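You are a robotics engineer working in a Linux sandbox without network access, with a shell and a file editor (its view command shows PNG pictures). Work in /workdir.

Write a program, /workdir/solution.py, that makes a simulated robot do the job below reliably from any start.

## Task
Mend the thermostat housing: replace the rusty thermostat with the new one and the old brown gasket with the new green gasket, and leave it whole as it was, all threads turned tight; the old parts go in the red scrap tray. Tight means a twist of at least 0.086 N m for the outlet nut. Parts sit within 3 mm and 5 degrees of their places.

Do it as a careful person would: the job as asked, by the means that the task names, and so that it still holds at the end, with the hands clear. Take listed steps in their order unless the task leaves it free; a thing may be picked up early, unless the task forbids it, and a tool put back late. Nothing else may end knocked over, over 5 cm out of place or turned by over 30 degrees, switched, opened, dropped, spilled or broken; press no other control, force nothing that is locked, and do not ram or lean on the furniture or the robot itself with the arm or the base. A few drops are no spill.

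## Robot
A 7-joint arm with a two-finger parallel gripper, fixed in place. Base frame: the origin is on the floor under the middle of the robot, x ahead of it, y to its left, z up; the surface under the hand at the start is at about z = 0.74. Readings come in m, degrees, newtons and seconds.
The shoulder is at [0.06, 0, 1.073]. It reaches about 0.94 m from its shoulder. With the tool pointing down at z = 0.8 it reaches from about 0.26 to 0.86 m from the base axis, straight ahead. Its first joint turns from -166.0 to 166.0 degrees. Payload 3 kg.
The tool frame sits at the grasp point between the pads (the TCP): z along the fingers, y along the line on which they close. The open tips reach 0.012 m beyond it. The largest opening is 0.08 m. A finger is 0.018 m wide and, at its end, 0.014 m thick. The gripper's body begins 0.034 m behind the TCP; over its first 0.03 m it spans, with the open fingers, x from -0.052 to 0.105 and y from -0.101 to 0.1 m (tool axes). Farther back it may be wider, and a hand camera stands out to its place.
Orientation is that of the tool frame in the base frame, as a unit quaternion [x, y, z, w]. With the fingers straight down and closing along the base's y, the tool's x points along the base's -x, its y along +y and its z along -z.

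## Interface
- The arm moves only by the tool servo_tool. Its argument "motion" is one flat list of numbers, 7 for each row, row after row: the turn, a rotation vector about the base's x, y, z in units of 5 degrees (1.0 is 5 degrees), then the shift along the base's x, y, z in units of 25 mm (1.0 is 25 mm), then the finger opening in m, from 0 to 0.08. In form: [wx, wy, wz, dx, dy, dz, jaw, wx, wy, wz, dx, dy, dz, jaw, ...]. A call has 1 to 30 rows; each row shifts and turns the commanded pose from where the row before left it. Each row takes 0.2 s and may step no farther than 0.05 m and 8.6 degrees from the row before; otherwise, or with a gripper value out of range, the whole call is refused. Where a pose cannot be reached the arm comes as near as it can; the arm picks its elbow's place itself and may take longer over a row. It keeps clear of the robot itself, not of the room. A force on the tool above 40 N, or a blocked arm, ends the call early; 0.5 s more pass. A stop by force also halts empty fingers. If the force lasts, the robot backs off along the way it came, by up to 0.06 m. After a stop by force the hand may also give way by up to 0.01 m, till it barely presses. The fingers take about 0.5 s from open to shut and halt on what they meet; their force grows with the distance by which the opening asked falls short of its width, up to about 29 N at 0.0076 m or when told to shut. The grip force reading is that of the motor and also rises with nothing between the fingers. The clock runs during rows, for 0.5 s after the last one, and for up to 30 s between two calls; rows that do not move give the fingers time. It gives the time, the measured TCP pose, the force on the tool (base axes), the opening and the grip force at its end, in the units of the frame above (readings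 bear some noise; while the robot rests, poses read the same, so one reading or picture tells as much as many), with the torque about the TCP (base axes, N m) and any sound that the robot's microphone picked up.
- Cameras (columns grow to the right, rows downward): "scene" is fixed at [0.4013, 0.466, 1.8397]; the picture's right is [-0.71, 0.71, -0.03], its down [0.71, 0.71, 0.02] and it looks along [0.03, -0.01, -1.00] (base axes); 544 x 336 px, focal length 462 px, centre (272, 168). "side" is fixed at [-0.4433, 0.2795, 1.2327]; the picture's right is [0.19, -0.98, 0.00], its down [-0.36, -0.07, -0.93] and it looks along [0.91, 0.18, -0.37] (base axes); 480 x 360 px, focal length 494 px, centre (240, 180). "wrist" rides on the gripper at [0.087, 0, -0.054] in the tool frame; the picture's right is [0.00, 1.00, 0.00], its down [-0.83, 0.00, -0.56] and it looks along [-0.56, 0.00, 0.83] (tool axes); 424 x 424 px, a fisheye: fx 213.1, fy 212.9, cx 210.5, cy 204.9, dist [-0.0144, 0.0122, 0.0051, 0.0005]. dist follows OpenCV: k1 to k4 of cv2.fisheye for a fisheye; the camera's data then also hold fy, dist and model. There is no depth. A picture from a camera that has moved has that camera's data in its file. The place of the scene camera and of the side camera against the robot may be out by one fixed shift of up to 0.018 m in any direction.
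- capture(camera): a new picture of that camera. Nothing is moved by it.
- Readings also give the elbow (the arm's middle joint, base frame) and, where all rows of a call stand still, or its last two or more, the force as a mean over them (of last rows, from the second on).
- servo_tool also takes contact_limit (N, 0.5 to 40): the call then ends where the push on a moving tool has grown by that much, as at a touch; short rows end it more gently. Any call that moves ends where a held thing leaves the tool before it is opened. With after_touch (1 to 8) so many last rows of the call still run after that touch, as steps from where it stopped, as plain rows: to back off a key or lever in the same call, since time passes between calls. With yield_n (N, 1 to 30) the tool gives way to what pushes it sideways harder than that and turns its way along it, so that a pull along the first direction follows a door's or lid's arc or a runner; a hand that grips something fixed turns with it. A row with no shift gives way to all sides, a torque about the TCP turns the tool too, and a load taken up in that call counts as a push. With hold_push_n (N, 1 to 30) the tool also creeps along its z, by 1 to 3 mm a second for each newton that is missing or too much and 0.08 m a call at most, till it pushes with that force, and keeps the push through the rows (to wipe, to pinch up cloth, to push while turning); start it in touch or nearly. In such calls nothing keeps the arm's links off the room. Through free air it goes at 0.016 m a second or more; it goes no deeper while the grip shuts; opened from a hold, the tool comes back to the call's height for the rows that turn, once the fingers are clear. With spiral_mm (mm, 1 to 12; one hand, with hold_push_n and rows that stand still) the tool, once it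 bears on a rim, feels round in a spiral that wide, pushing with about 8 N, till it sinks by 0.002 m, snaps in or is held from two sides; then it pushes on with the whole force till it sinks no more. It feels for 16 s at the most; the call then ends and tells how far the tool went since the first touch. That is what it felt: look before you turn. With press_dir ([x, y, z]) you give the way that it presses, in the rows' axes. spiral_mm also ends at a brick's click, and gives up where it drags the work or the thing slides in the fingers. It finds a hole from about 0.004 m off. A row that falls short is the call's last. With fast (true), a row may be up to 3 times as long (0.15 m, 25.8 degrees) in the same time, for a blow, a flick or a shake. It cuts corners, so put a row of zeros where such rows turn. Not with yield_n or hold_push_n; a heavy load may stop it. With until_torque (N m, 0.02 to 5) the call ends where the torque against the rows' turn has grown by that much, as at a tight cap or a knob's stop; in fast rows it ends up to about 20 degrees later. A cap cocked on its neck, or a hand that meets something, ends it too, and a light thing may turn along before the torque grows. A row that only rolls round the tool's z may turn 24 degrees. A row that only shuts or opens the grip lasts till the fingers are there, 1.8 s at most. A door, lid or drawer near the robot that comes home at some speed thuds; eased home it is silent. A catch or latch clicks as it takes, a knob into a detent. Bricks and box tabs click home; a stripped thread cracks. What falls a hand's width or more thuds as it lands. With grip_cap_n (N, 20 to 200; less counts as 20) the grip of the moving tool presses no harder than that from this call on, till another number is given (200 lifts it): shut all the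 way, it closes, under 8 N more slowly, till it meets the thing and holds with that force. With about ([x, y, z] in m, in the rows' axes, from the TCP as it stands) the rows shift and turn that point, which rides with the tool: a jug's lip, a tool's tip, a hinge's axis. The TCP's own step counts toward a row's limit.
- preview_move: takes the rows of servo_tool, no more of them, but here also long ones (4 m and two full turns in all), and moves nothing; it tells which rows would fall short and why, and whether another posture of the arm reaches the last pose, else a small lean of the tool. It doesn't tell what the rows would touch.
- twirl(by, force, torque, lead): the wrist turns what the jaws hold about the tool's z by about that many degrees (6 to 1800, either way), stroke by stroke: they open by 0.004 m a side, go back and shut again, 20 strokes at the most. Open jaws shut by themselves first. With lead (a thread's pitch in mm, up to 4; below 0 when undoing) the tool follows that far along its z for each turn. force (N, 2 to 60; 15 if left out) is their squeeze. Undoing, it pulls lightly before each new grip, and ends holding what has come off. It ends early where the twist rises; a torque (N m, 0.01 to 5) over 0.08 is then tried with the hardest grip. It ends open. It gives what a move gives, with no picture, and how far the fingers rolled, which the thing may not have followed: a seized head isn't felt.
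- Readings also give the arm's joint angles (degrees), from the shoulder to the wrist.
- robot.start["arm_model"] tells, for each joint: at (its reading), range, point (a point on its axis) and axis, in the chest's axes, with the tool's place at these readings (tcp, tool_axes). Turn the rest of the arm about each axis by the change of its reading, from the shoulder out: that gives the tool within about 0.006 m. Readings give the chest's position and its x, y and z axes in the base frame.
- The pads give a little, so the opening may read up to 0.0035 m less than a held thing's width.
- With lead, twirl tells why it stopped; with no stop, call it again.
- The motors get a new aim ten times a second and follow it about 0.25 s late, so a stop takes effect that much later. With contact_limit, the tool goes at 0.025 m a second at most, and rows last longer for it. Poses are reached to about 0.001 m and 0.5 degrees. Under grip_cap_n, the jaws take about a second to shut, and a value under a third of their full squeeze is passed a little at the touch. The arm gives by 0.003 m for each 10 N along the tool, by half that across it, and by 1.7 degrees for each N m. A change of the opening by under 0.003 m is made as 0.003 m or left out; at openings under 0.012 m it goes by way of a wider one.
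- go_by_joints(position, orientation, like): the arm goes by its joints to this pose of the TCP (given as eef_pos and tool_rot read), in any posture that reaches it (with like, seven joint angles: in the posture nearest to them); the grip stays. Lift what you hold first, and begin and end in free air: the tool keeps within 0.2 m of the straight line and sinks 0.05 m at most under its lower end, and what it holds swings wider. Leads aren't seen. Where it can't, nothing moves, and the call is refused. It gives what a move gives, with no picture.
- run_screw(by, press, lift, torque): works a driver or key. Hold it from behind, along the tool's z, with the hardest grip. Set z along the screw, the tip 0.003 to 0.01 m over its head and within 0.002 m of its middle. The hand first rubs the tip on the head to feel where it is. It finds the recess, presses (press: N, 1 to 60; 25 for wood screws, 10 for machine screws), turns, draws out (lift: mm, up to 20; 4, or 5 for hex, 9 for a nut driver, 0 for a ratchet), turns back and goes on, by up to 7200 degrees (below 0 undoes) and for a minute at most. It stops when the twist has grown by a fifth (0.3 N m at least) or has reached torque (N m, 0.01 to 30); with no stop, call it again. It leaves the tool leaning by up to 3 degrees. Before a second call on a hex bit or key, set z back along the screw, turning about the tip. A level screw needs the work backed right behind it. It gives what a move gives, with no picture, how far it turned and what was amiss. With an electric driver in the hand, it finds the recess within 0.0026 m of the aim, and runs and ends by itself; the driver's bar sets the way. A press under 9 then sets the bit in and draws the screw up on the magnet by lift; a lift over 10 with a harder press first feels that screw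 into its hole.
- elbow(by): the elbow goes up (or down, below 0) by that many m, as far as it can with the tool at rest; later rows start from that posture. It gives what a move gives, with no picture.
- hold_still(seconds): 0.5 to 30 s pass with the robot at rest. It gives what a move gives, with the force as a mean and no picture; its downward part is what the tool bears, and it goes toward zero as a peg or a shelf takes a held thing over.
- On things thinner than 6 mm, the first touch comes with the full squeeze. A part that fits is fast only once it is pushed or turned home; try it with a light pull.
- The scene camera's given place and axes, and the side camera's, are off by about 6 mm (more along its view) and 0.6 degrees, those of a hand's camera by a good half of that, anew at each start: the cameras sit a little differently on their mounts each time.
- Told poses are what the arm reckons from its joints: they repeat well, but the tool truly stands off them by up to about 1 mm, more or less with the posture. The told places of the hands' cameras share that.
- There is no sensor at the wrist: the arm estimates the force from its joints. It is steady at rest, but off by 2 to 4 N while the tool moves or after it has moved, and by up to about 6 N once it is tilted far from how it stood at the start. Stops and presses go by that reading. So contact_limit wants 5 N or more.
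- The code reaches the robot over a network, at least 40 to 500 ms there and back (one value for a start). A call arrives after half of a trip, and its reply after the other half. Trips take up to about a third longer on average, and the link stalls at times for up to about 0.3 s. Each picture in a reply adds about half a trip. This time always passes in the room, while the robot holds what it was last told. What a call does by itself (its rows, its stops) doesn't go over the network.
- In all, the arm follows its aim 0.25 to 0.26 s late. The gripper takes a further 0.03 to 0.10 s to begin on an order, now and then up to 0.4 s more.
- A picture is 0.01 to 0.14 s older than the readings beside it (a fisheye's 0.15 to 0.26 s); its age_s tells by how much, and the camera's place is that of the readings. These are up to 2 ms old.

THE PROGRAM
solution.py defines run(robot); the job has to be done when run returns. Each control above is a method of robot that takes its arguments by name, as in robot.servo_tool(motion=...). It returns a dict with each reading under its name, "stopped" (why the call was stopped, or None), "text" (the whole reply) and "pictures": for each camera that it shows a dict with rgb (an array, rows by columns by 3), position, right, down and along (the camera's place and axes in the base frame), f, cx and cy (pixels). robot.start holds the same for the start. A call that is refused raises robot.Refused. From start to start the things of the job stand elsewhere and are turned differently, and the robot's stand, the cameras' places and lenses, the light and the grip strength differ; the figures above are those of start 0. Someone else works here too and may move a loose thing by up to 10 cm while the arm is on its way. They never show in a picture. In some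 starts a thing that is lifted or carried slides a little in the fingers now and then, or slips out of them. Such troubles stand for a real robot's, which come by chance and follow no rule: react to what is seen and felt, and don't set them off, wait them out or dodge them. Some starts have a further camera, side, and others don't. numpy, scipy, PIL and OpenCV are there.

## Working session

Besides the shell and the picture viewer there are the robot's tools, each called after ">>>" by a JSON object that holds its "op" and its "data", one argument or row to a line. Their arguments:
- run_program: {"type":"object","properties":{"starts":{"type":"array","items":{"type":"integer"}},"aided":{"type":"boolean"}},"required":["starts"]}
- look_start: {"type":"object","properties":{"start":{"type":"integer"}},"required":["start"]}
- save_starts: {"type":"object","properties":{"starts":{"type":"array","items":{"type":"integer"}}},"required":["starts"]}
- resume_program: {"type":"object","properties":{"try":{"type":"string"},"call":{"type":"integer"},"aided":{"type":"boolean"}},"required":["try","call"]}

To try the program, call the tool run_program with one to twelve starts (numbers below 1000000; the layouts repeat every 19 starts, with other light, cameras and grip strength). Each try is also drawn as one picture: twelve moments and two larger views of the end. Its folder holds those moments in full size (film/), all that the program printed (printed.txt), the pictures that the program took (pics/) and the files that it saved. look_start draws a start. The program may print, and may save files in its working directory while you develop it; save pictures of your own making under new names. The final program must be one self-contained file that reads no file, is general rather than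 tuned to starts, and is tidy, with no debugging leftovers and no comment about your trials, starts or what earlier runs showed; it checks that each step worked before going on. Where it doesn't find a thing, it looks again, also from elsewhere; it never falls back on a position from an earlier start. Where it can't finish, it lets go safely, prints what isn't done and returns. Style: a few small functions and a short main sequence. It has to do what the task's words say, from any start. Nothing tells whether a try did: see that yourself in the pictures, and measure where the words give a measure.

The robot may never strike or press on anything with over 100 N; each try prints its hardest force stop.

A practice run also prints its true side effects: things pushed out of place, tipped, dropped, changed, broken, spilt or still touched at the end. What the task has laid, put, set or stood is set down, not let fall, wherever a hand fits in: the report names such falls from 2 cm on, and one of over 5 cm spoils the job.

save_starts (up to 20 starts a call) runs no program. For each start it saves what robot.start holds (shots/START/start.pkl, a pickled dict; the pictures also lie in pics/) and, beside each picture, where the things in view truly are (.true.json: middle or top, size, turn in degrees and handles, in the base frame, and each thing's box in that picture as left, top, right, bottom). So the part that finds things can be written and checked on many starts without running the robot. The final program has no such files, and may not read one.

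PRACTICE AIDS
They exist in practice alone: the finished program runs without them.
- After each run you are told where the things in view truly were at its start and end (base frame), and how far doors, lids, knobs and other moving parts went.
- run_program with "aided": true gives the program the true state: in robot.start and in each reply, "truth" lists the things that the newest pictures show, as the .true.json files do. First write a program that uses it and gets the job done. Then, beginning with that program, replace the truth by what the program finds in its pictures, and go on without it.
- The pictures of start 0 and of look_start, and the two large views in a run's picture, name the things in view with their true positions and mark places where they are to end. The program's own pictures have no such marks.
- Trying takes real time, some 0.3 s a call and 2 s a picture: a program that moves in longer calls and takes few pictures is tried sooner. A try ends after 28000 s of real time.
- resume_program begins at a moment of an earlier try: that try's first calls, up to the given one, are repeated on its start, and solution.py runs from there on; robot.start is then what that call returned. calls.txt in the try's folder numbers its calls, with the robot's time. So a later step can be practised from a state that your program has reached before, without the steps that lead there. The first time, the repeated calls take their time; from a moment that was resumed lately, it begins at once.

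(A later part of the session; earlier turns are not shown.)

```bash
cd /workdir; cat src/e_bench.py
```

```text
# ---------------------------------------------------------------- the bench

def surface_points(solid, spacing=0.012):
    """Points along the lines between a body's corners."""
    points = [solid.points]
    for start, end in itertools.combinations(solid.points, 2):
        points.append(np.linspace(start, end, int(np.linalg.norm(end - start) / spacing) + 2))
    points = np.vstack(points)
    points = points[solid.distance(points) > -0.5 * MM]
    return points[np.unique(np.round(points / (spacing / 2)), axis=0, return_index=True)[1]]


SKIN = {solid: surface_points(solid, 0.03 if solid is HAND[-1] else 0.012) for solid in HAND + FINGER}


def distance(bodies, others):
    """The least distance between two sets of placed solids, up to 0.03 m."""
    least = 0.03
    for (one, here), (other, there) in itertools.product(bodies, others):
        if np.linalg.norm(apply(here, one.middle) - apply(there, other.middle)) < one.radius + other.radius + least:
            across = inverse(there) @ here
            least = min(least, other.distance(apply(across, SKIN.get(one, one.points))).min(),
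                        one.distance(apply(inverse(across), other.points)).min())
    return least


def placed(thing, pose):
    return [(solid, pose) for solid in thing.bulk]


class Bench:
    """What is known of the bench: where each thing was last seen, what the hand holds, and how its camera sits."""

    GRID = 0.005

    def __init__(self, robot):
        self.arm = Arm(robot)
        self.mount = np.zeros(6)
        self.table = 0.74
        self.places = {}
        self.load = None
        self.corner, self.bare = None, None

    @property
    def housing(self):
        return self.places[HOUSING]

    def seat(self, part):
        return self.housing @ SEATS[part]

    def bodies(self, *but):
        return [body for thing, pose in self.places.items() if thing not in but for body in placed(thing, pose)]

    def room(self, hand, gap, *but):
        """How much room the hand has in that pose. The fingers need less than its body, so theirs counts fivefold."""
        others = self.bodies(*but)
        rooms = []
        for bodies, weight in (([(solid, hand) for solid in HAND], 1), (fingers(hand, gap, FINGER), 5)):
            lowest = min(apply(pose, solid.points)[:, 2].min() for solid, pose in bodies)
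            rooms.append(weight * min(distance(bodies, others), lowest - self.table))
        return min(rooms)

    def passes(self, hand):
        """Whether the hand and its load can move through that pose well clear of everything."""
        part, grip = self.load or (None, None)
        gap = self.arm.held_width or self.arm.jaw
        bodies = [(solid, hand) for solid in HAND] + fingers(hand, gap, FINGER) + (placed(part, hand @ grip) if part else [])
        lowest = min(apply(pose, solid.points)[:, 2].min() for solid, pose in bodies)
        return min(distance(bodies, self.bodies(part)), lowest - self.table) > 0.018

    def travel(self, goal):
        """Go to the goal through the air: a load no higher than it need be, the empty hand over all loose things."""
        arm = self.arm
        path = arm.between(arm.aim, goal, 0.02, 7.5)
        low = min(arm.aim[2, 3], goal[2, 3])
        if not self.load and np.linalg.norm((goal - arm.aim)[:2, 3]) > 0.03:
            low = max(low, self.table + 0.11)
        heights = np.array([next((z for z in np.arange(low, self.table + 0.3, 0.005)
                                  if self.passes(raised(pose, z - pose[2, 3]))), self.table + 0.3) for pose in path])
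        heights = ndimage.maximum_filter1d(heights, 3)
        heights[0], heights[-1] = max(heights[0], arm.aim[2, 3]), max(heights[-1], goal[2, 3])
        heights = np.minimum(np.maximum.accumulate(heights), np.maximum.accumulate(heights[::-1])[::-1])
        for i in [*range(1, len(path)), *range(len(path) - 1, 0, -1)]:
            heights[i - 1:i + 1] = np.maximum(heights[i - 1:i + 1], heights[i - 1:i + 1].max() - 0.02)
        stops = [raised(pose, z - pose[2, 3]) for pose, z in zip(path, heights)] + [goal]
        arm.run([row for stop in stops for row in arm.rows(stop, turn=8.4)])

    def look(self, hand=None):
        if hand is not None:
            self.travel(hand)
        picture = self.arm.picture()
        view = View(picture, self.mount, fingers(self.arm.pose, self.arm.gap, FINGER_SHADOW))
        view.pads = fingers(self.arm.pose, self.arm.gap, [PAD])
        return view

    def overview(self, point, yaw):
        """A picture from high over a point, or from as near to it as the arm comes."""
        hand = hand_at([*point[:2], self.table + 0.3], yaw)
        out = unit((hand[:3, 3] - self.arm.shoulder) * [1, 1, 0])
        for back in np.r_[np.arange(0, 0.4, 0.02), -np.arange(0, 0.2, 0.02)]:
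            if self.arm.reaches(nudged(hand, [*(-back * out), 0, 0, 0])):
                return self.look(nudged(hand, [*(-back * out), 0, 0, 0]))
        return self.look()

    def overviews(self, count):
        """Pictures from high over the bench: first of its middle and both ends, then of its front and from behind."""
        for x, y, turn in [(-0.07, 0, 0), (-0.05, 0.22, 0), (-0.05, -0.25, 0), (0, -0.15, 120), (0, 0.1, 150),
                           (-0.2, -0.15, 0), (-0.2, 0.2, 0), (0, 0.1, -70)][:count]:
            yield self.overview(apply(self.housing, (x, y, 0)), bearing(self.housing[:3, 0]) + turn)

    def cells(self, points):
        """The indices of points in the map of the bare table."""
        index = np.rint((np.asarray(points)[..., :2] - self.corner) / self.GRID).astype(int)
        return tuple(np.moveaxis(index.clip(0, len(self.bare) - 1), -1, 0))

    def map_table(self, views):
        """Note where any of the views shows bare table."""
        self.corner = self.housing[:2, 3] - 0.7
        steps = np.arange(0, 1.4, self.GRID)
        points = np.array([(*(self.corner + step), self.table) for step in itertools.product(steps, steps)])
        bare = np.zeros(len(points), bool)
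        for view in views:
            pixels = view.project(points)
            shown = view.shows(pixels)
            bare[shown] |= view.mask(is_table)[tuple(np.rint(pixels[shown]).astype(int).T[::-1])]
        patches = ndimage.label(ndimage.binary_opening(bare.reshape(len(steps), -1), iterations=2))[0]
        self.bare = patches == np.bincount(patches[patches > 0]).argmax()

    def find_leaflet(self):
        """The leaflet's foot is a long straight edge behind the housing, with bare table before it and beside it."""
        span = np.linspace(-0.2, 0.2, 21)
        before = [(-0.008, y, 0) for y in span] + [(x, y, 0) for x in (0.01, 0.02, 0.03) for y in (-0.22, 0.22)]
        behind = [(x, y, 0) for x in (0.008, 0.04) for y in span]
        shifts = apply(self.housing, [(x, y, 0) for x in np.arange(0.07, 0.4, 0.005) for y in np.arange(-0.4, 0.4, 0.01)])
        best = 0.6
        for yaw in bearing(self.housing[:3, 0]) + np.arange(-44, 45, 2):
            clear, covered = [self.bare[self.cells(shifts[:, None] + apply(frame(yaw=yaw), points))].mean(axis=1)
                              for points in (before, behind)]
            score = clear - covered - 0.3 * np.linalg.norm(shifts - self.housing[:3, 3], axis=1) + 0.1
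            if score.max() > best:
                best, self.places[LEAFLET] = score.max(), frame(shifts[score.argmax()], yaw)

    def free_spots(self, part, near, space):
        """Points on the bare table with about that much space round them, each with a cost, the best first."""
        spots = apply(self.housing, [(x, y, 0) for x in np.arange(-0.3, 0.16, 0.02) for y in np.arange(-0.44, 0.45, 0.02)])
        spaces = self.GRID * ndimage.distance_transform_edt(self.bare)[self.cells(spots)]
        for thing, pose in self.places.items():
            if thing is not part and thing is not LEAFLET:
                rim = apply(pose, thing.points)[:, :2]
                keep_off = 0.03 if thing in (NEW_GASKET, NEW_THERMOSTAT) else 0.0
                spaces = np.minimum(spaces, cKDTree(rim).query(spots[:, :2])[0] - keep_off)
        costs = np.linalg.norm(spots - near, axis=1) + 5 * (space - spaces).clip(0)
        costs += 5 * (np.abs(np.linalg.norm(spots[:, :2], axis=1) - 0.57) - 0.17).clip(0)
        return [(costs[i], spots[i]) for i in costs.argsort()[:12] if spaces[i] > part.radius + 0.01]

    def sightings(self, thing, views, last=None, within=9.0):
        """The poses in which the views may show the thing, as (match, pose), the best first."""
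        screens = self.bodies(thing)
        starts = [] if last is None else [last]
        yaw = 0.0 if last is None else bearing(last[:3, 0])
        for view in views:
            for pixel in blobs(thing, view, self.table):
                for level in self.levels(view, pixel, screens):
                    point = view.on_level(pixel, level)
                    if np.linalg.norm(point[:2]) < 1.1 and (last is None or np.linalg.norm(point - last[:3, 3]) < within):
                        starts += guesses(thing, view, pixel, level, yaw)
        found = []
        for start in starts:
            free = len(views) > 1
            lean = 8 if free and tilt(start) > 5 else 3 if free else 1
            pose, match = track(thing.shape, start, views, (8, 8, 5 if free else 1, lean, lean, 8), screens, (7, 4, 2, 2))
            middle = apply(pose, thing.middle)
            if not any(other is not thing and other.radius == thing.radius
                       and np.linalg.norm(apply(there, other.middle) - middle) < thing.radius
                       for other, there in self.places.items()):
                found.append((match + 0.03 * (start is last), pose))
        return sorted(found, key=lambda entry: -entry[0])

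    def levels(self, view, pixel, screens):
        """The heights on which something seen at this pixel may rest: the table, or what stands in the way."""
        point = view.on_level(pixel, self.table)[None]
        if LEAFLET in self.places and view.blocked(point, placed(LEAFLET, self.places[LEAFLET]))[0] < 0.93:
            return []
        if view.blocked(point)[0] < 1:
            return []
        rise = (view.pose[2, 3] - self.table) * max(1 - view.blocked(point, screens)[0], 0)
        return [self.table, self.table + rise] if rise > 0.006 else [self.table + rise]

    def viewpoints(self, thing, pose):
        """Two poses of the hand from which its camera sees the thing from near by and from different sides."""
        middle, top = apply(pose, thing.middle), apply(pose, thing.points)[:, 2].max()
        out = middle - self.arm.shoulder
        options = []
        for turn in range(-90, 181, 30):
            for lift, back in itertools.product((0.03, 0.05, 0.08, 0.12, 0.16), (0, 0.04, 0.08, 0.14)):
                hand = hand_at([*(middle[:2] - back * unit(out[:2])), top + lift], bearing(out) + turn)
                if self.arm.reaches(hand) and self.passes(hand):
                    eye = apply(hand, (0.087, 0, -0.054))
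                    hidden = any(body.entry(apply(inverse(at), eye), apply(inverse(at), [[*middle[:2], top]]))[0] < 0.9
                                 for body, at in self.bodies(thing))
                    cost = lift + back * (2 if abs(turn) > 60 else 0.5) + 0.2 * hidden
                    options.append((cost + 2e-4 * abs(turn - self.arm.twist(self.arm.aim)), turn, hand))
                    break
        if not options:
            return []
        first = min(options, key=lambda option: option[0])
        second = min(options, key=lambda option: option[0] + 2e-3 * max(90 - abs(option[1] - first[1]), 0))
        return [first[2], second[2]]

    def inspect(self, thing, pose):
        """Look at the thing closely from two sides and follow it if it has moved. None if it is not about there."""
        for _ in range(3):
            views = [self.look(hand) for hand in self.viewpoints(thing, pose)]
            if not views:
                return None
            match, seen = (self.sightings(thing, views, pose, 0.06) + [(0, None)])[0]
            if match > thing.sure and apart(seen, pose) < 0.04:
                return self.squared(thing, seen, pose)
            match, seen = (self.sightings(thing, views[-1:], pose, 0.2) + [(0, None)])[0]
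            if match < thing.sure - 0.1:
                return None
            pose = seen
        return None

    def squared(self, thing, pose, last):
        """Set a thing that stands on the table exactly level, and of its look-alike turns take that nearest the last."""
        if tilt(pose) > LEANS:
            return pose
        yaw = bearing(pose[:3, 0])
        like = bearing(last[:3, 0]) + wrap(yaw - bearing(last[:3, 0]), thing.period)
        if abs(pose[2, 3] - self.table) < 0.003 and tilt(pose) * thing.radius < 0.2:
            middle = apply(pose, thing.middle)
            pose = frame((0, 0, self.table), like)
            pose[:2, 3] = middle[:2] - apply(pose, thing.middle)[:2]
            return pose
        return pose @ frame(yaw=like - yaw)

    def find(self, thing):
        """The thing's pose, looked for first where it was last and then all over the bench."""
        last = self.places.get(thing)
        self.arm.move(jaw=0.08 if self.room(self.arm.aim, 0.08) > 0.02 else None)
        pose = None if last is None else self.inspect(thing, last)
        self.places.pop(thing, None)
        if pose is None:
            for view in self.overviews(8):
                for match, guess in self.sightings(thing, [view])[:3]:
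                    if pose is None and match > thing.sure - 0.15:
                        self.places[thing] = guess
                        pose = self.inspect(thing, guess)
                        del self.places[thing]
                if pose is not None:
                    break
            else:
                raise Stuck(f'the {thing.name} was not found')
        self.places[thing] = pose
        return pose


def find_housing(bench):
    """Find the blue plate in the first pictures, or else by a sweep, and confirm it from above."""
    arm = bench.arm
    hints = [hint for picture in arm.robot.start['pictures'].values() for hint in bench.sightings(HOUSING, [View(picture)])]
    points = [pose[:3, 3] for match, pose in sorted(hints, key=lambda hint: -hint[0])[:2] if match > 0.35]
    for point in points + [0.65 * heading(yaw) for yaw in (0, 45, 90, -45, -90)]:
        out = bearing(point - arm.shoulder)
        for match, pose in bench.sightings(HOUSING, [bench.overview(point - 0.07 * heading(out), out)])[:1]:
            if match > 0.45:
                out = bearing(pose[:3, 3] - arm.shoulder)
                return frame([*pose[:2, 3], bench.table], out + wrap(bearing(pose[:3, 0]) - out, 180))
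    raise Stuck('the housing was not found')


def calibrate(bench, views):
    """Find the housing's pose and the camera's true place on the hand together, from the plate, nuts, neck and pads."""
    start = bench.housing
    marks = [(HOUSING.shape, np.eye(4), HOUSING), (OUTLET.shape[1:], SEATS[OUTLET], OUTLET),
             *[(part.shape, SEATS[part], part) for part in NUTS.values()]]
    sights = []
    for i, view in enumerate(views):
        def camera(numbers, view=view):
            return inverse(view.mounted(numbers[6:12]))

        def housing(numbers, i=i):
            return nudged(start, numbers[:6] + np.r_[numbers[12 + 3 * i:15 + 3 * i], 0, 0, 0])

        sights += [(view, shape, lambda x, at=at, camera=camera, housing=housing: camera(x) @ housing(x) @ at, bench.bodies(thing))
                   for shape, at, thing in marks]
        sights += [(view, pad, lambda x, at=at, camera=camera: camera(x) @ at, ()) for pad, at in view.pads]
        view.fingers, view.kept = [], view.fingers
    spread = [0.01, 0.01, 0.003, 0, 0, 3] + [0.0035] * 3 + [0.35] * 3 + [0.2 * MM] * 3 * len(views)
    numbers, match = fit_edges(sights, spread, (14, 9, 5, 3, 2, 2))
    if match < 0.5:
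        raise Stuck('the housing does not look as it should')
    bench.mount = numbers[6:12]
    for view in views:
        view.pose, view.fingers = view.mounted(bench.mount), view.kept
    return nudged(start, numbers[:6])


def survey(bench):
    """Find the housing exactly, the other things roughly, and where the table is bare."""
    def note(housing):
        bench.places[HOUSING], bench.table = housing, housing[2, 3]
        bench.places.update({part: bench.seat(part) for part in (OLD_THERMOSTAT, OLD_GASKET, OUTLET, *NUTS.values())})

    note(find_housing(bench))
    bench.arm.move(jaw=0.03)
    wide = list(bench.overviews(3))
    bench.map_table(wide)
    bench.find_leaflet()
    close = [bench.look(bench.housing @ hand_at((0, y, 0.19), yaw, pitch))
             for y, yaw, pitch in ((0.03, -75, -10), (0, 0, 0), (-0.03, 90, -15), (0, 165, 0))]
    note(calibrate(bench, close + wide))
    bench.map_table(wide + close)
    bench.find_leaflet()
    for thing in (TRAY, REST, NEW_GASKET, NEW_THERMOSTAT):
        for match, pose in bench.sightings(thing, wide)[:1]:
            if match > thing.sure - 0.15:
                bench.places[thing] = bench.squared(thing, pose, pose)
    for thing in (TRAY, NEW_GASKET, NEW_THERMOSTAT):
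        if thing not in bench.places:
            bench.find(thing)
```

```bash
cd /workdir; cat dev/build.sh dev/hook.py dev/s1.py dev/vt.py dev/mont.py
```

```text
#!/bin/bash
# usage: build.sh [main file]   (with hooks)
cd /workdir; cat src/[a-z]_*.py $1 dev/hook.py > solution.py; python -m py_compile solution.py && wc -l solution.py


# ======== development hooks (not part of the final program)
import pickle as _pk, time as _t, traceback as _tb
_LOG = open('log.txt', 'w'); _S = dict(n=0, calls=0, depth=0, clock=0, truth=None, bench=None)
def _log(*a): print('%4d %6.1f' % (_S['calls'], _S['clock']), ' ' * _S['depth'], *a, file=_LOG, flush=True)
def _f(x):
    if isinstance(x, np.ndarray) and x.shape == (4, 4):
        t = tilt(x)
        return '<%.1f %.1f %.1f y%.1f t%.1f>' % (*(x[:3, 3] * 1000), bearing(x[:3, 0]), t)
    if isinstance(x, Thing): return x.name.replace(' ', '_')
    if isinstance(x, View): return 'v%d' % getattr(x, 'n', -1)
    if isinstance(x, (float, np.floating)): return '%.4g' % x
    if isinstance(x, (list, tuple)): return '[' + ' '.join(_f(y) for y in x[:4]) + (' ..%d' % len(x) if len(x) > 4 else '') + ']'
    if isinstance(x, np.ndarray): return _f(list(x.ravel()))
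    if isinstance(x, (str, int, bool, type(None), np.bool_)): return str(x)
    return ''
def _trace(owner, name, enter=True):
    fn = getattr(owner, name) if owner else globals()[name]
    def wrapped(*a, **k):
        args = ' '.join(_f(x) for x in a)
        if enter: _log('>', name, args)
        _S['depth'] += 1; t = _t.process_time()
        try: r = fn(*a, **k)
        except Exception as e:
            _S['depth'] -= 1; _log('!', name, type(e).__name__, e); raise
        _S['depth'] -= 1
        if r is not None or not enter: _log('=', name, '' if enter else args, '->', _f(r), '(%.1fs)' % (_t.process_time() - t))
        return r
    if owner: setattr(owner, name, wrapped)
    else: globals()[name] = wrapped
_look = Bench.look
def _look2(self, hand=None):
    v = _look(self, hand); v.n = _S['n']; _S['n'] += 1; _S['bench'] = self
    _pk.dump(dict(pictures={'wrist': _S['pic']}, reading={k: x for k, x in self.arm.read.items() if k != 'pictures'}, truth=_S['truth'] or [], mount=self.mount, table=self.table, call=_S['calls'], jaw=self.arm.jaw, width=self.arm.held_width,
                  places={t.name: p for t, p in self.places.items()}, load=self.load and (self.load[0].name, self.load[1])), open('v%d.pkl' % v.n, 'wb'))
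    _log('look', 'v%d' % v.n, _f(self.arm.pose), 'gap', self.arm.gap)
    return v
Bench.look = _look2
class _Robot:
    def __init__(s, r): s.r = r; s.start = r.start; s.Refused = r.Refused
    def __getattr__(s, name):
        def call(**k):
            r = getattr(s.r, name)(**k); _S['calls'] += 1; _S['clock'] = r.get('clock', _S['clock']); _S['truth'] = r.get('truth')
            if name == 'capture': _S['pic'] = list(r['pictures'].values())[0]
            odd = [l for l in r['text'].split('\n') if any(w in l for w in ('sound', 'short', 'reach', 'hear', 'limit'))]
            if r['stopped'] or odd: _log('  stop:', (r['stopped'] or '')[:70], r.get('eef_pos'), 'F', r.get('wrist_force'), 'gap', r.get('finger_gap'), *[l[:150] for l in odd if l not in (r['stopped'] or '')])
            elif 'wrist_force' in r and np.abs(r['wrist_force']).max() > 14: _log('  force:', r['eef_pos'], r['wrist_force'])
            return r
        return call
for _n in ('sightings',): _trace(Bench, _n, False)
for _n in ('find', 'inspect'): _trace(Bench, _n)
for _n in ('find_housing', 'calibrate', 'survey', 'bring', 'pick', 'put', 'unscrew', 'start_thread', 'run_down', 'shed_gasket', 'recover'):
    if _n in globals(): _trace(None, _n)
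for _n in ('choose', 'in_hand', 'refine', 'stroke', 'comes_off'):
    if _n in globals(): _trace(None, _n, False)
_run = run
def run(robot):
    try: _run(_Robot(robot))
    except Exception: _log(_tb.format_exc()); print('CRASH', _tb.format_exc()[-300:])
    b = _S['bench']
    if b: _pk.dump(dict(bare=b.bare, corner=b.corner, mount=b.mount, places={t.name: p for t, p in b.places.items()}), open('bench.pkl', 'wb'))
    _log('end')
def run(robot):
    bench = Bench(robot)
    survey(bench)
    _log({t.name: _f(p) for t, p in bench.places.items()}, bench.mount)
    bench.find(NEW_THERMOSTAT); bench.find(NEW_GASKET)
import pickle, glob, os, sys
for f in ('a_geom','b_vision','c_shapes'):
    if os.path.exists(f'/workdir/src/{f}.py'): exec(open(f'/workdir/src/{f}.py').read())
np.set_printoptions(precision=2, suppress=True, linewidth=170)
def load(f, mount=np.zeros(6)):
    c=pickle.load(open(f,'rb')); v=View(list(c['pictures'].values())[0], mount); v.c=c; v.rgb=list(c['pictures'].values())[0]['rgb']
    if 'reading' in c:
        v.tool=np.eye(4); v.tool[:3,:3]=Rot.from_quat(c['reading']['tool_rot']).as_matrix(); v.tool[:3,3]=c['reading']['eef_pos']; v.gap=c['reading']['finger_gap']; v.fingers=[(b,v.tool@frame(yaw=y)@frame((0,v.gap/2,0))) for y in (0,180) for b in FINGER_SHADOW] if v.dist is not None else ()
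    v.truth=c.get('truth',[]); v.name=f
    return v
def truth(v,name): return [t for t in v.truth if t['name']==name]
def true_housing(v):
    t=truth(v,'thermostat rest')[0]; ang=t['yaw']+90; u=heading(ang); w=heading(ang+90)
    c=np.array(t['centre'])+0.04*u+0.19*w
    return frame(round(c@u,2)*u+round(c@w,2)*w+0.74*UP, ang)
def draw(v, items, scale=3, crop=None, edges=0):
    im=cv2.resize(v.rgb.astype(np.uint8)[...,::-1],None,fx=scale,fy=scale,interpolation=cv2.INTER_CUBIC)
    allp=[]
    for it in items:
        shape,pose=it[:2]
        p,px,n,sh,_=edge_points(v,shape,inverse(v.pose)@pose,it[2] if len(it)>2 else ())
        allp.append(px)
        for q in px: cv2.circle(im,tuple((((q+0.5)*scale-0.5)*16).astype(int)),16,(0,0,255),-1,cv2.LINE_AA,4)
        if edges:
            o,s=find_edges(v,px,n,sh,edges)
            for q,ss in zip(px+o[:,None]*n,s):
                if ss>0.15: cv2.circle(im,tuple((((q+0.5)*scale-0.5)*16).astype(int)),12,(0,255,0),-1,cv2.LINE_AA,4)
    if crop is not None:
        if np.isscalar(crop):
            a=np.vstack(allp); c=(a.min(0)+a.max(0))/2 if len(a) else np.array([212,212]); c=np.clip(c,crop/2,np.array(v.rgb.shape[1::-1])-crop/2); crop=[int(c[0]-crop/2),int(c[1]-crop/2)]+[int(c[0]-crop/2)+crop,int(c[1]-crop/2)+crop]
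        im=im[int(crop[1]*scale):int(crop[3]*scale),int(crop[0]*scale):int(crop[2]*scale)]
    return np.ascontiguousarray(im)
def tile(ims,cols,out='/workdir/tmp/m.png'):
    h=max(i.shape[0] for i in ims); w=max(i.shape[1] for i in ims)
    ims=[cv2.copyMakeBorder(i,0,h-i.shape[0],0,w-i.shape[1],0) for i in ims]
    while len(ims)%cols: ims.append(ims[0]*0)
    cv2.imwrite(out,np.vstack([np.hstack(ims[i:i+cols]) for i in range(0,len(ims),cols)]))
def ortho(v,pose,half,res,grid=10):
    xs=np.arange(-half[0],half[0],res); ys=np.arange(-half[1],half[1],res)
    X,Y=np.meshgrid(xs,ys[::-1]); px=v.project(apply(pose,MM*np.c_[X.ravel(),Y.ravel(),0*X.ravel()])).reshape(*X.shape,2).astype(np.float32)
    im=cv2.remap(v.rgb.astype(np.uint8)[...,::-1].copy(),px[...,0],px[...,1],cv2.INTER_CUBIC)
    if grid:
        for x in np.arange(-(half[0]//grid)*grid,half[0],grid):
            for y in np.arange(-(half[1]//grid)*grid,half[1],grid):
                cv2.circle(im,(int(round((x+half[0])/res)),int(round((half[1]-y)/res))-1),2 if x==0 or y==0 else 1,(0,0,255),-1)
    return im
from scipy.spatial import cKDTree
def shape_ba(items, P, sig, reaches=(8,5,3,2,2), verbose=True):
    """items: list of (view, fn(P)->(shape, to_camera, screens), keys it depends on). P dict of floats; sig dict of prior sigmas for free keys."""
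    keys=list(sig); P0=dict(P); idx={k:i for i,k in enumerate(keys)}
    for reach in reaches:
        A=np.diag([1/sig[k]**2 for k in keys]); b=np.array([(P[k]-P0[k])/sig[k]**2 for k in keys]); tot=[]; Js=[]
        for v,fn,ks in items:
            shape,T,scr=fn(P)
            p,px,n,sh,_=edge_points(v,shape,T,scr)
            if len(px)<3: continue
            o,s=find_edges(v,px,n,sh,reach); found=px+o[:,None]*n
            J=np.zeros((len(px),len(keys)))
            for k in ks:
                if k not in idx: continue
                h=min(0.02*sig[k],0.05); Q=dict(P); Q[k]+=h
                s2,T2,scr2=fn(Q); _,px2,n2,_,_=edge_points(v,s2,T2,scr2)
                if len(px2)==len(px): d=((px2-px)*n).sum(1)
                else:
                    dd,j=cKDTree(px2).query(px); d=((px2[j]-px)*unit(n+n2[j])).sum(1)*(dd<1.5)
                J[:,idx[k]]=np.where(np.abs(d)<0.5,d,0)/h
            Js.append(J); tot.append(np.c_[-o,s])
        J=np.vstack(Js); r,tr=np.vstack(tot).T; step=np.zeros(len(keys))
        for w in np.geomspace(reach,reach/4,5):
            wt=tr/(1+((r+J@step)/w)**2)**2
            step=-np.linalg.solve(J.T@(J*wt[:,None])+A,J.T@(wt*r)+b)
        for k in keys: P[k]+=step[idx[k]]
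        e=r+J@step
        if verbose: print('reach',reach,'n',len(r),'good',((np.abs(e)<1)&(tr>0.2)).mean().round(2),'mad',np.median(np.abs(e[tr>0.2])).round(3))
    return P
import sys,pickle,cv2,numpy as np
def load(f):
    if f.endswith('.pkl'):
        c=pickle.load(open(f,'rb'))
        return list(c['pictures'].values())[0]['rgb'][...,::-1]
    return cv2.imread(f)
out,scale,cols=sys.argv[1],float(sys.argv[2]),int(sys.argv[3])
crop=None; fs=sys.argv[4:]
if ',' in fs[0]: crop=[int(x) for x in fs[0].split(',')]; fs=fs[1:]
ims=[]
for f in fs:
    im=load(f)
    if crop: im=im[crop[1]:crop[3],crop[0]:crop[2]]
    im=cv2.resize(im,None,fx=scale,fy=scale,interpolation=cv2.INTER_CUBIC)
    cv2.putText(im,f.split('/')[-1],(4,14),0,0.5,(0,255,255),1)
    ims.append(im)
h=max(i.shape[0] for i in ims); w=max(i.shape[1] for i in ims)
ims=[cv2.copyMakeBorder(i,0,h-i.shape[0],0,w-i.shape[1],0) for i in ims]
while len(ims)%cols: ims.append(ims[0]*0)
cv2.imwrite(out,np.vstack([np.hstack(ims[i:i+cols]) for i in range(0,len(ims),cols)]))
```

>>> {"op": "run_program", "data": {
  "starts": [0,2,5,9,17,18]
}}

```text
start 0: the program ran to its end; ended at 79 s after 39 calls; force stops 0; side effects: none; picture: runs/012_start0/film.png
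truly, at the start (base frame, m): new thermostat middle [0.335, 0.357, 0.765], turned 130.0 degrees; new green gasket middle [0.65, 0.204, 0.749], turned 30.0 degrees; water outlet middle [0.481, 0.481, 0.85], turned -45.0 degrees; outlet nut middle [0.444, 0.518, 0.829], turned -45.0 degrees; outlet nut middle [0.518, 0.444, 0.829], turned -45.0 degrees; rusty thermostat middle [0.481, 0.481, 0.805], turned -45.0 degrees; old brown gasket middle [0.473, 0.473, 0.819], turned -45.0 degrees; red scrap tray inside top [0.276, 0.686, 0.744], turned -45.0 degrees; thermostat rest middle [0.587, 0.318, 0.756], turned -45.0 degrees
truly, at the end (base frame, m): new thermostat middle [0.335, 0.357, 0.765], turned 130.0 degrees; new green gasket middle [0.65, 0.204, 0.749], turned 30.0 degrees; water outlet middle [0.481, 0.481, 0.85], turned -45.0 degrees; outlet nut middle [0.444, 0.518, 0.829], turned -45.0 degrees; outlet nut middle [0.518, 0.444, 0.829], turned -45.0 degrees; rusty thermostat middle [0.481, 0.481, 0.805], turned -45.0 degrees; old brown gasket middle [0.473, 0.473, 0.819], turned -45.0 degrees; red scrap tray inside top [0.276, 0.686, 0.744], turned -45.0 degrees; thermostat rest middle [0.587, 0.318, 0.756], turned -45.0 degrees

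start 2: the program ran to its end; ended at 85 s after 39 calls; force stops 0; side effects: none; picture: runs/012_start2/film.png
truly, at the start (base frame, m): new thermostat middle [0.342, 0.596, 0.765], turned -6.0 degrees; new green gasket middle [0.572, 0.244, 0.749], turned -57.0 degrees; water outlet middle [0.481, 0.622, 0.85], turned -45.0 degrees; outlet nut middle [0.444, 0.659, 0.829], turned -45.0 degrees; outlet nut middle [0.518, 0.585, 0.829], turned -45.0 degrees; old brown gasket middle [0.473, 0.615, 0.819], turned -45.0 degrees; red scrap tray inside top [0.276, 0.827, 0.744], turned -45.0 degrees
truly, at the end (base frame, m): new thermostat middle [0.342, 0.596, 0.765], turned -6.0 degrees; new green gasket middle [0.572, 0.244, 0.749], turned -57.0 degrees; water outlet middle [0.481, 0.622, 0.85], turned -45.0 degrees; outlet nut middle [0.444, 0.659, 0.829], turned -45.0 degrees; outlet nut middle [0.518, 0.585, 0.829], turned -45.0 degrees; old brown gasket middle [0.473, 0.615, 0.819], turned -45.0 degrees; red scrap tray inside top [0.276, 0.827, 0.744], turned -45.0 degrees; thermostat rest middle [0.587, 0.46, 0.756], turned -45.0 degrees

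start 5: the program ran to its end; ended at 89 s after 39 calls; force stops 0; side effects: none; picture: runs/012_start5/film.png
truly, at the start (base frame, m): new thermostat middle [0.546, 0.48, 0.765], turned 52.0 degrees; new green gasket middle [0.726, 0.389, 0.749], turned 180.0 degrees; water outlet middle [0.41, 0.552, 0.85], turned -45.0 degrees; outlet nut middle [0.373, 0.588, 0.829], turned -45.0 degrees; outlet nut middle [0.447, 0.515, 0.829], turned -45.0 degrees; old brown gasket middle [0.403, 0.544, 0.819], turned -45.0 degrees; red scrap tray inside top [0.205, 0.757, 0.744], turned -45.0 degrees
truly, at the end (base frame, m): new thermostat middle [0.546, 0.48, 0.765], turned 52.0 degrees; new green gasket middle [0.726, 0.389, 0.749], turned 180.0 degrees; water outlet middle [0.41, 0.552, 0.85], turned -45.0 degrees; outlet nut middle [0.373, 0.588, 0.829], turned -45.0 degrees; outlet nut middle [0.447, 0.515, 0.829], turned -45.0 degrees; old brown gasket middle [0.403, 0.544, 0.819], turned -45.0 degrees; red scrap tray inside top [0.205, 0.757, 0.744], turned -45.0 degrees; thermostat rest middle [0.516, 0.389, 0.756], turned -45.0 degrees; leaflet middle [0.56, 0.757, 0.873], turned -29.0 degrees

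start 9: the program ran to its end; ended at 329 s after 151 calls; force stops 0; side effects: none; picture: runs/012_start9/film.png
truly, at the start (base frame, m): new thermostat middle [0.508, 0.559, 0.765], turned -94.0 degrees; new green gasket middle [0.735, 0.152, 0.749], turned -3.0 degrees; water outlet middle [0.516, 0.445, 0.85], turned -45.0 degrees; outlet nut middle [0.479, 0.482, 0.829], turned -45.0 degrees; outlet nut middle [0.553, 0.409, 0.829], turned -45.0 degrees; old brown gasket middle [0.509, 0.438, 0.819], turned -45.0 degrees; red scrap tray inside top [0.311, 0.651, 0.744], turned -45.0 degrees; thermostat rest middle [0.622, 0.283, 0.756], turned -45.0 degrees
truly, at the end (base frame, m): new thermostat middle [0.508, 0.559, 0.765], turned -94.0 degrees; new green gasket middle [0.809, 0.107, 0.749], turned -4.0 degrees; water outlet middle [0.516, 0.445, 0.85], turned -45.0 degrees; outlet nut middle [0.479, 0.482, 0.829], turned -45.0 degrees; outlet nut middle [0.553, 0.409, 0.829], turned -45.0 degrees; old brown gasket middle [0.509, 0.438, 0.819], turned -45.0 degrees; red scrap tray inside top [0.311, 0.651, 0.744], turned -45.0 degrees; red scrap tray middle [0.311, 0.651, 0.755], turned -45.0 degrees; leaflet middle [0.778, 0.553, 0.873], turned -53.0 degrees; thermostat rest middle [0.622, 0.283, 0.756], turned -45.0 degrees
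CRASH ERMOSTAT); bench.find(NEW_GASKET)
    ~~~~~~~~~~^^^^^^^^^^^^^^^^
  File "solution.py", line 930, in wrapped
    try: r = fn(*a, **k)
             ~~^^^^^^^^^
  File "solution.py", line 833, in find
    raise Stuck(f'the {thing.name} was not found')
<run_path>.Stuck: the new thermostat was not found

start 17: the program ran to its end; ended at 79 s after 39 calls; force stops 0; side effects: none; picture: runs/012_start17/film.png
truly, at the start (base frame, m): new thermostat middle [0.386, 0.463, 0.765], turned -60.0 degrees; new green gasket middle [0.706, 0.55, 0.749], turned 7.0 degrees; water outlet middle [0.41, 0.622, 0.85], turned -45.0 degrees; outlet nut middle [0.373, 0.659, 0.829], turned -45.0 degrees; outlet nut middle [0.447, 0.585, 0.829], turned -45.0 degrees; old brown gasket middle [0.403, 0.615, 0.819], turned -45.0 degrees; red scrap tray inside top [0.205, 0.827, 0.744], turned -45.0 degrees
truly, at the end (base frame, m): new thermostat middle [0.386, 0.463, 0.765], turned -60.0 degrees; new green gasket middle [0.706, 0.55, 0.749], turned 7.0 degrees; water outlet middle [0.41, 0.622, 0.85], turned -45.0 degrees; outlet nut middle [0.373, 0.659, 0.829], turned -45.0 degrees; old brown gasket middle [0.403, 0.615, 0.819], turned -45.0 degrees; red scrap tray inside top [0.205, 0.827, 0.744], turned -45.0 degrees; thermostat rest middle [0.516, 0.46, 0.756], turned -45.0 degrees; leaflet middle [0.547, 0.887, 0.873], turned -64.0 degrees

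start 18: the program ran to its end; ended at 83 s after 39 calls; force stops 0; side effects: none; picture: runs/012_start18/film.png
truly, at the start (base frame, m): new thermostat middle [0.797, -0.265, 0.765], turned -141.0 degrees; new green gasket middle [0.511, -0.503, 0.749], turned 48.0 degrees; water outlet middle [0.63, -0.05, 0.85], turned -90.0 degrees; outlet nut middle [0.63, 0.002, 0.829], turned -90.0 degrees; outlet nut middle [0.63, -0.102, 0.829], turned -90.0 degrees; old brown gasket middle [0.62, -0.05, 0.819], turned -90.0 degrees; red scrap tray inside top [0.63, 0.24, 0.744], turned -90.0 degrees
truly, at the end (base frame, m): new thermostat middle [0.797, -0.265, 0.765], turned -141.0 degrees; new green gasket middle [0.511, -0.503, 0.749], turned 48.0 degrees; water outlet middle [0.63, -0.05, 0.85], turned -90.0 degrees; outlet nut middle [0.63, 0.002, 0.829], turned -90.0 degrees; old brown gasket middle [0.62, -0.05, 0.819], turned -90.0 degrees; red scrap tray inside top [0.63, 0.24, 0.744], turned -90.0 degrees; thermostat rest middle [0.59, -0.24, 0.756], turned -90.0 degrees
```

View /workdir/start0/pics/000_scene.png

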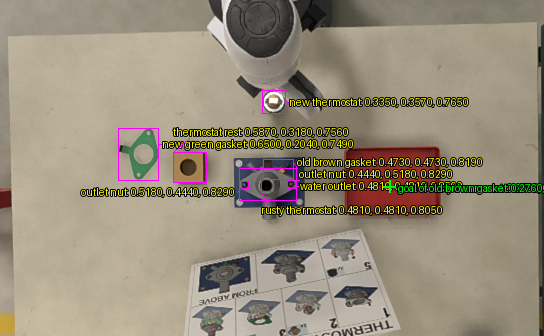

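```bash
cd /workdir; ls runs/012_start0 | head -30; cat runs/012_start0/log.txt | cut -c1-260; echo; cat runs/012_start9/log.txt | cut -c1-220 | head -70
```

```text
bench.pkl
calls.txt
film
film.png
log.txt
pics
printed.txt
solution.py
v0.pkl
v1.pkl
v10.pkl
v11.pkl
v2.pkl
v3.pkl
v4.pkl
v5.pkl
v6.pkl
v7.pkl
v8.pkl
v9.pkl
   0    0.0  > survey 
   0    0.0   > find_housing 
   0    0.0    = sightings  housing [v-1] -> [[0.6102 <469.1 468.7 739.8 y45.6 t0.2>] [0.6083 <469.2 468.7 739.8 y45.6 t0.2>]] (0.5s)
   0    0.0    = sightings  housing [v-1] -> [[0.765 <482.2 482.7 740.3 y45.3 t0.2>]] (0.2s)
   0    0.0    = sightings  housing [v-1] -> [[0.2841 <437.8 592.6 740.0 y134.8 t0.4>] [0.2243 <420.6 513.5 739.7 y46.0 t0.5>] [0.1749 <157.9 132.4 740.1 y44.5 t0.1>]] (0.4s)
   3    4.8    look v0 <436.7 429.7 1040.0 y-131.2 t179.9> gap 0.0799
   3    4.8    = sightings  housing [v0] -> [[0.7165 <481.1 481.7 740.6 y45.2 t0.1>] [0.1883 <776.9 606.3 740.0 y129.6 t0.3>]] (0.5s)
   3    4.8   = find_housing  -> <481.1 481.7 740.0 y45.2 t0.0> (1.6s)
   7    9.0   look v1 <432.3 431.6 1039.7 y-134.8 t179.9> gap 0.0298
  10   13.8   look v2 <290.5 600.8 1040.1 y-134.8 t179.9> gap 0.0298
  13   21.1   look v3 <623.9 269.7 1039.8 y-134.8 t179.9> gap 0.0298
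  16   27.4   look v4 <460.9 502.0 930.0 y150.1 t169.9> gap 0.0298
  19   32.1   look v5 <481.4 480.5 930.4 y-134.7 t179.8> gap 0.0298
  22   37.1   look v6 <502.6 460.0 930.6 y-44.9 t164.8> gap 0.0298
  25   41.7   look v7 <481.4 481.1 929.7 y30.0 t179.8> gap 0.0298
  25   41.7   > calibrate  [v4 v5 v6 v7 ..7]
  25   41.7   = calibrate  -> <481.0 480.4 741.3 y45.0 t0.0> (1.2s)
  25   41.7   = sightings  scrap_tray [v1 v2 v3] -> [[0.802 <276.0 684.9 742.7 y44.8 t5.4>] [0.802 <276.0 684.9 742.7 y44.8 t5.4>] [0.4659 <252.2 709.6 741.1 y44.9 t4.9>] [0.1635 <1020.4 -50.5 738.5 y43.9 t2.8>]] (0.5s)
  25   41.7   = sightings  thermostat_rest [v1 v2 v3] -> [[0.955 <586.3 317.9 740.9 y45.3 t1.0>] [0.955 <586.3 317.9 740.9 y45.3 t1.0>] [0.955 <586.3 317.9 740.9 y45.3 t1.0>] [0.3508 <928.9 -23.0 741.0 y44.8 t1.5>] ..6] (0.7s)
  25   41.7   = sightings  new_gasket [v1 v2 v3] -> [[0.9461 <644.6 212.1 740.8 y120.0 t1.3>] [0.9461 <644.6 212.1 740.8 y120.0 t1.3>] [0.917 <644.6 212.2 744.8 y120.0 t178.4>] [0.338 <629.6 220.6 763.8 y125.9 t171.4>]] (1.0s)
  25   41.7   = sightings  new_thermostat [v1 v2 v3] -> [[0.8086 <335.0 355.4 741.1 y131.0 t1.1>] [0.8086 <335.0 355.4 741.1 y131.0 t1.1>] [0.808 <335.0 355.4 741.1 y130.1 t1.2>] [0.5378 <348.6 335.9 753.3 y122.4 t58.7>] ..39] (7.5s)
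  25   41.7  {'housing': '<481.0 480.4 741.3 y45.0 t0.0>', 'rusty thermostat': '<481.0 480.4 781.3 y135.0 t0.0>', 'old gasket': '<481.0 480.4 811.3 y45.0 t0.0>', 'water outlet': '<481.0 480.4 814.3 y45.0 t0.0>', 'left nut': '<444.2 517.2 824.3 y45.0 t0.0>', 'r
  25   41.7  > find  new_thermostat
  26   54.6   > inspect  new_thermostat <335.1 355.9 741.3 y131.0 t0.0>
  29   59.5    look v8 <334.8 354.8 822.4 y22.4 t179.7> gap 0.0799
  32   64.3    look v9 <335.7 354.9 822.7 y-67.8 t179.8> gap 0.0799
  32   64.3    = sightings  new_thermostat [v8 v9] <335.1 355.9 741.3 y131.0 t0.0> 0.06 -> [[0.707 <335.8 356.4 740.5 y129.5 t0.2>] [0.677 <335.8 356.4 740.5 y129.5 t0.2>] [0.677 <335.8 356.4 740.5 y129.5 t0.2>] [0.2691 <312.3 346.5 754.8 y102.0 t70.4>] ..5] (
  32   64.3   = inspect  -> <335.9 356.4 741.3 y129.5 t0.0> (1.4s)
  32   64.3  = find  -> <335.9 356.4 741.3 y129.5 t0.0> (1.4s)
  32   64.3  > find  new_gasket
  33   66.4   > inspect  new_gasket <644.7 212.1 741.3 y120.0 t0.0>
  36   72.7    look v10 <650.7 201.8 788.8 y-70.7 t179.8> gap 0.0799
  39   79.2    look v11 <650.1 201.8 789.1 y139.0 t179.8> gap 0.0799
  39   79.2    = sightings  new_gasket [v10 v11] <644.7 212.1 741.3 y120.0 t0.0> 0.06 -> [[0.891 <645.4 212.9 741.7 y120.2 t0.2>] [0.861 <645.4 212.9 741.7 y120.2 t0.2>] [0.7395 <645.5 212.9 741.7 y-59.6 t0.3>] [0.1947 <648.3 203.8 765.9 y121.6 t167.6>] ..5] (
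  39   79.2   = inspect  -> <645.5 212.9 741.3 y120.2 t0.0> (1.5s)
  39   79.2  = find  -> <645.5 212.9 741.3 y120.2 t0.0> (1.5s)
  39   79.2  end

   0    0.0  > survey 
   0    0.0   > find_housing 
   0    0.0    = sightings  housing [v-1] -> [[0.4947 <527.1 478.4 740.0 y136.6 t0.2>]] (0.1s)
   0    0.0    = sightings  housing [v-1] -> [[0.7548 <510.8 441.7 740.0 y45.0 t0.1>]] (0.3s)
   0    0.0    = sightings  housing [v-1] -> [[0.3928 <546.9 406.7 739.7 y45.5 t0.6>] [0.3846 <859.3 410.1 739.9 y126.8 t0.2>]] (0.3s)
   3    4.8    look v0 <460.2 393.4 1040.3 y-135.6 t179.8> gap 0.0801
   3    4.8    = sightings  housing [v0] -> [[0.7348 <516.6 438.9 740.4 y45.1 t0.3>]] (0.4s)
   3    4.8   = find_housing  -> <516.6 438.9 740.0 y45.1 t0.0> (1.3s)
   7    8.7   look v1 <466.8 389.8 1040.5 y-135.1 t179.8> gap 0.0297
  10   13.2   look v2 <325.5 558.7 1039.9 y-135.1 t179.8> gap 0.0297
  13   20.3   look v3 <658.3 227.5 1040.1 y-135.1 t179.8> gap 0.0297
  16   26.5   look v4 <495.9 460.7 929.8 y150.0 t170.2> gap 0.0297
  19   30.8   look v5 <517.1 440.4 930.1 y-135.1 t179.7> gap 0.0297
  22   35.6   look v6 <537.4 419.1 930.6 y-45.0 t165.0> gap 0.0297
  25   39.9   look v7 <516.0 440.4 929.7 y30.0 t179.7> gap 0.0297
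  25   39.9   > calibrate  [v4 v5 v6 v7 ..7]
  25   39.9   = calibrate  -> <516.2 445.1 740.2 y45.0 t0.0> (1.0s)
  25   39.9   = sightings  scrap_tray [v1 v2 v3] -> [[0.8183 <311.4 650.0 740.6 y44.7 t4.9>] [0.8183 <311.4 650.0 740.6 y44.7 t4.9>] [0.4622 <285.9 677.6 737.0 y44.6 t3.3>] [0.1321 <1057.1 -91.1 735.6 y42.0 t3.6>]] (0.4s
  25   39.9   = sightings  thermostat_rest [v1 v2 v3] -> [[0.9708 <621.9 282.6 739.2 y45.2 t0.8>] [0.9708 <621.9 282.6 739.2 y45.2 t0.8>] [0.9708 <621.9 282.6 739.2 y45.2 t0.8>] [0.3468 <963.3 -59.9 739.0 y45.7 t1.7>] ..
  25   39.9   = sightings  new_gasket [v1 v2 v3] -> [[0.9359 <735.3 161.1 739.1 y86.7 t1.0>] [0.9359 <735.3 161.1 739.1 y86.7 t1.0>] [0.8991 <735.1 161.1 743.5 y86.7 t178.7>] [0.4156 <718.3 169.2 761.1 y84.5 t175.3>]] (0
  25   39.9   = sightings  new_thermostat [v1 v2 v3] -> [[0.3685 <304.5 728.7 748.5 y121.5 t61.4>] [0.3522 <400.2 627.6 750.8 y153.1 t67.5>] [0.3302 <972.4 -42.1 751.7 y-15.8 t63.3>] [0.2918 <312.1 695.1 771.4 y126.2 t69
  25   39.9  {'housing': '<516.2 445.1 740.2 y45.0 t0.0>', 'rusty thermostat': '<516.2 445.1 780.2 y135.0 t0.0>', 'old gasket': '<516.2 445.1 810.2 y45.0 t0.0>', 'water outlet': '<516.2 445.1 813.2 y45.0 t0.0>', 'left nu
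  3.11976983e-01  2.12512909e-01]
  25   39.9  > find  new_thermostat
  26   51.7   > inspect  new_thermostat <304.5 728.7 748.5 y121.5 t61.4>
  29   58.4    look v8 <305.2 710.4 815.8 y-79.1 t179.9> gap 0.0801
  32   63.2    look v9 <305.6 710.6 816.0 y-169.2 t179.7> gap 0.0801
  32   63.2    = sightings  new_thermostat [v8 v9] <304.5 728.7 748.5 y121.5 t61.4> 0.06 -> [[0.1911 <304.6 728.6 745.7 y124.6 t65.5>]] (0.1s)
  32   63.2    = sightings  new_thermostat [v9] <304.5 728.7 748.5 y121.5 t61.4> 0.2 -> [[0.2254 <297.4 730.2 748.5 y117.1 t61.6>]] (0.4s)
  35   70.4   look v10 <466.8 397.2 1039.9 y-135.0 t179.9> gap 0.0801
  35   70.4   = sightings  new_thermostat [v10] -> [[0.3576 <741.5 184.8 752.7 y-65.0 t61.0>] [0.3322 <312.1 716.6 750.1 y133.9 t61.0>] [0.2946 <715.8 179.3 742.7 y82.2 t0.1>] [0.2772 <625.6 262.0 782.1 y-144.9 t60.8>] .
  35   70.4   > inspect  new_thermostat <741.5 184.8 752.7 y-65.0 t61.0>
  38   77.8    look v11 <719.3 183.0 821.0 y-164.4 t179.7> gap 0.0801
  41   82.4    look v12 <719.3 183.6 820.7 y-74.6 t179.8> gap 0.0801
  41   82.4    = sightings  new_thermostat [v11 v12] <741.5 184.8 752.7 y-65.0 t61.0> 0.06 -> [[0.04558 <744.7 185.4 754.3 y-63.6 t58.5>]] (0.1s)
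  41   82.4    = sightings  new_thermostat [v12] <741.5 184.8 752.7 y-65.0 t61.0> 0.2 -> [[0.1954 <804.0 112.1 739.8 y86.7 t0.6>] [0.1953 <824.1 107.1 750.4 y-116.3 t60.8>] [0.1855 <791.3 115.3 742.8 y43.0 t1.2>] [0.1853
  45   92.6   look v13 <326.5 567.7 1040.1 y-135.0 t179.9> gap 0.0801
  45   92.6   = sightings  new_thermostat [v13] -> [[0.3978 <569.0 298.1 782.1 y57.0 t61.1>] [0.3819 <631.3 295.2 750.1 y14.9 t61.0>] [0.3452 <408.9 500.7 750.1 y-45.0 t61.3>] [0.3394 <401.5 499.5 762.6 y-43.8 t61.2>] ..
  45   92.6   > inspect  new_thermostat <569.0 298.1 782.1 y57.0 t61.1>
  48  101.3    look v14 <592.3 294.8 849.6 y179.2 t179.9> gap 0.0801
  51  106.1    look v15 <592.4 295.0 849.8 y-91.0 t179.9> gap 0.0801
  51  106.1    = sightings  new_thermostat [v14 v15] <569.0 298.1 782.1 y57.0 t61.1> 0.06 -> [[0.1714 <588.9 289.1 781.7 y-22.3 t67.6>] [0.1276 <631.0 254.7 781.8 y177.5 t55.3>] [0.1021 <592.6 297.1 771.4 y54.5 t2.9>] [0
  51  106.1    = sightings  new_thermostat [v15] <569.0 298.1 782.1 y57.0 t61.1> 0.2 -> [[0.2566 <502.3 346.2 750.2 y99.0 t61.0>] [0.2061 <561.8 363.9 762.5 y-43.2 t61.0>] [0.1767 <546.8 354.7 740.3 y120.0 t0.3>] [0.161 
  51  106.1   > inspect  new_thermostat <631.3 295.2 750.1 y14.9 t61.0>
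  54  111.6    look v16 <645.3 278.9 818.5 y-94.5 t179.7> gap 0.0801
  57  116.4    look v17 <644.6 278.8 818.1 y-4.5 t179.9> gap 0.0801
  57  116.4    = sightings  new_thermostat [v16 v17] <631.3 295.2 750.1 y14.9 t61.0> 0.06 -> [[0.1596 <634.0 244.5 784.6 y-163.2 t59.5>] [0.1569 <612.8 275.9 748.6 y88.4 t58.2>] [0.1238 <635.1 271.8 751.8 y-179.2 t55.3>]
  57  116.4    = sightings  new_thermostat [v17] <631.3 295.2 750.1 y14.9 t61.0> 0.2 -> [[0.2135 <633.5 270.9 750.2 y179.2 t61.0>] [0.1999 <679.2 269.6 781.9 y-98.6 t61.3>] [0.1146 <662.7 289.4 771.8 y140.3 t0.6>] [0.101
  60  124.8   look v18 <659.4 235.6 1040.4 y-135.0 t179.9> gap 0.0801
  60  124.8   = sightings  new_thermostat [v18] -> [[0.4321 <976.0 -41.0 750.1 y-16.5 t61.1>] [0.4024 <368.2 664.5 750.1 y124.6 t61.0>] [0.3552 <524.8 387.5 750.1 y-56.0 t61.0>] [0.3455 <808.9 120.0 740.2 y84.0 t0.2>] ..
  60  124.8   > inspect  new_thermostat <976.0 -41.0 750.1 y-16.5 t61.1>
  63  133.9    look v19 <837.8 -51.9 817.8 y-153.6 t179.7> gap 0.0801
  66  138.5    look v20 <838.2 -51.8 817.9 y116.4 t179.7> gap 0.0801
  66  138.5    = sightings  new_thermostat [v19 v20] <976.0 -41.0 750.1 y-16.5 t61.1> 0.06 -> [[0.1458 <982.7 -41.6 749.8 y158.2 t62.5>] [0.1413 <939.9 -25.1 739.4 y-21.7 t2.1>] [0.0723 <979.0 -48.6 752.1 y-17.0 t63.7>]]
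  66  138.5    = sightings  new_thermostat [v20] <976.0 -41.0 750.1 y-16.5 t61.1> 0.2 -> [[0.2615 <940.7 -25.3 740.0 y-21.7 t0.3>] [0.2189 <981.0 -41.0 750.3 y158.4 t60.9>] [0.1177 <837.0 63.2 750.0 y-105.5 t61.2>] [0.03
  66  138.5   > inspect  new_thermostat <368.2 664.5 750.1 y124.6 t61.0>
  70  152.9    look v21 <384.7 683.0 818.0 y-175.4 t179.7> gap 0.0801
  73  157.4    look v22 <384.4 683.0 817.7 y-85.1 t179.8> gap 0.0801
  73  157.4    = sightings  new_thermostat [v21 v22] <368.2 664.5 750.1 y124.6 t61.0> 0.06 -> [[0.2248 <370.7 667.1 748.9 y123.4 t62.6>]] (0.1s)
  73  157.4    = sightings  new_thermostat [v22] <368.2 664.5 750.1 y124.6 t61.0> 0.2 -> [[0.3398 <372.7 666.3 750.1 y120.5 t60.4>]] (0.0s)
  73  157.4   > inspect  new_thermostat <524.8 387.5 750.1 y-56.0 t61.0>
  76  164.3    look v23 <506.7 346.1 818.1 y-112.0 t179.8> gap 0.0801
  79  169.3    look v24 <427.6 284.9 818.0 y157.9 t179.8> gap 0.0801
  79  169.3    = sightings  new_thermostat [v23 v24] <524.8 387.5 750.1 y-56.0 t61.0> 0.06 -> [[0.2636 <525.1 340.7 755.1 y45.3 t6.0>] [0.2362 <518.7 331.4 762.3 y54.0 t60.5>] [0.2021 <537.1 349.9 751.2 y60.7 t48.0>] [0.
  79  169.3    = sightings  new_thermostat [v24] <524.8 387.5 750.1 y-56.0 t61.0> 0.2 -> [[0.1696 <423.8 446.7 740.0 y25.9 t0.3>] [0.1502 <420.2 429.4 752.6 y16.4 t0.1>] [0.06834 <448.2 437.8 750.0 y-129.3 t61.0>] [0.033
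  82  178.2   look v25 <622.9 339.9 1039.7 y-15.1 t179.7> gap 0.0801
  82  178.2   = sightings  new_thermostat [v25] -> [[0.3981 <289.1 626.5 780.5 y-107.2 t61.0>] [0.3951 <239.1 659.9 750.1 y-106.7 t61.0>] [0.3792 <750.2 170.1 750.1 y-64.7 t61.0>] [0.3234 <599.1 297.2 750.1 y75.2 t61.0>]
  82  178.2   > inspect  new_thermostat <289.1 626.5 780.5 y-107.2 t61.0>
  85  188.1    look v26 <267.9 627.8 848.0 y11.7 t179.9> gap 0.0801
  88  192.7    look v27 <268.2 627.9 848.3 y-78.1 t179.8> gap 0.0801
```

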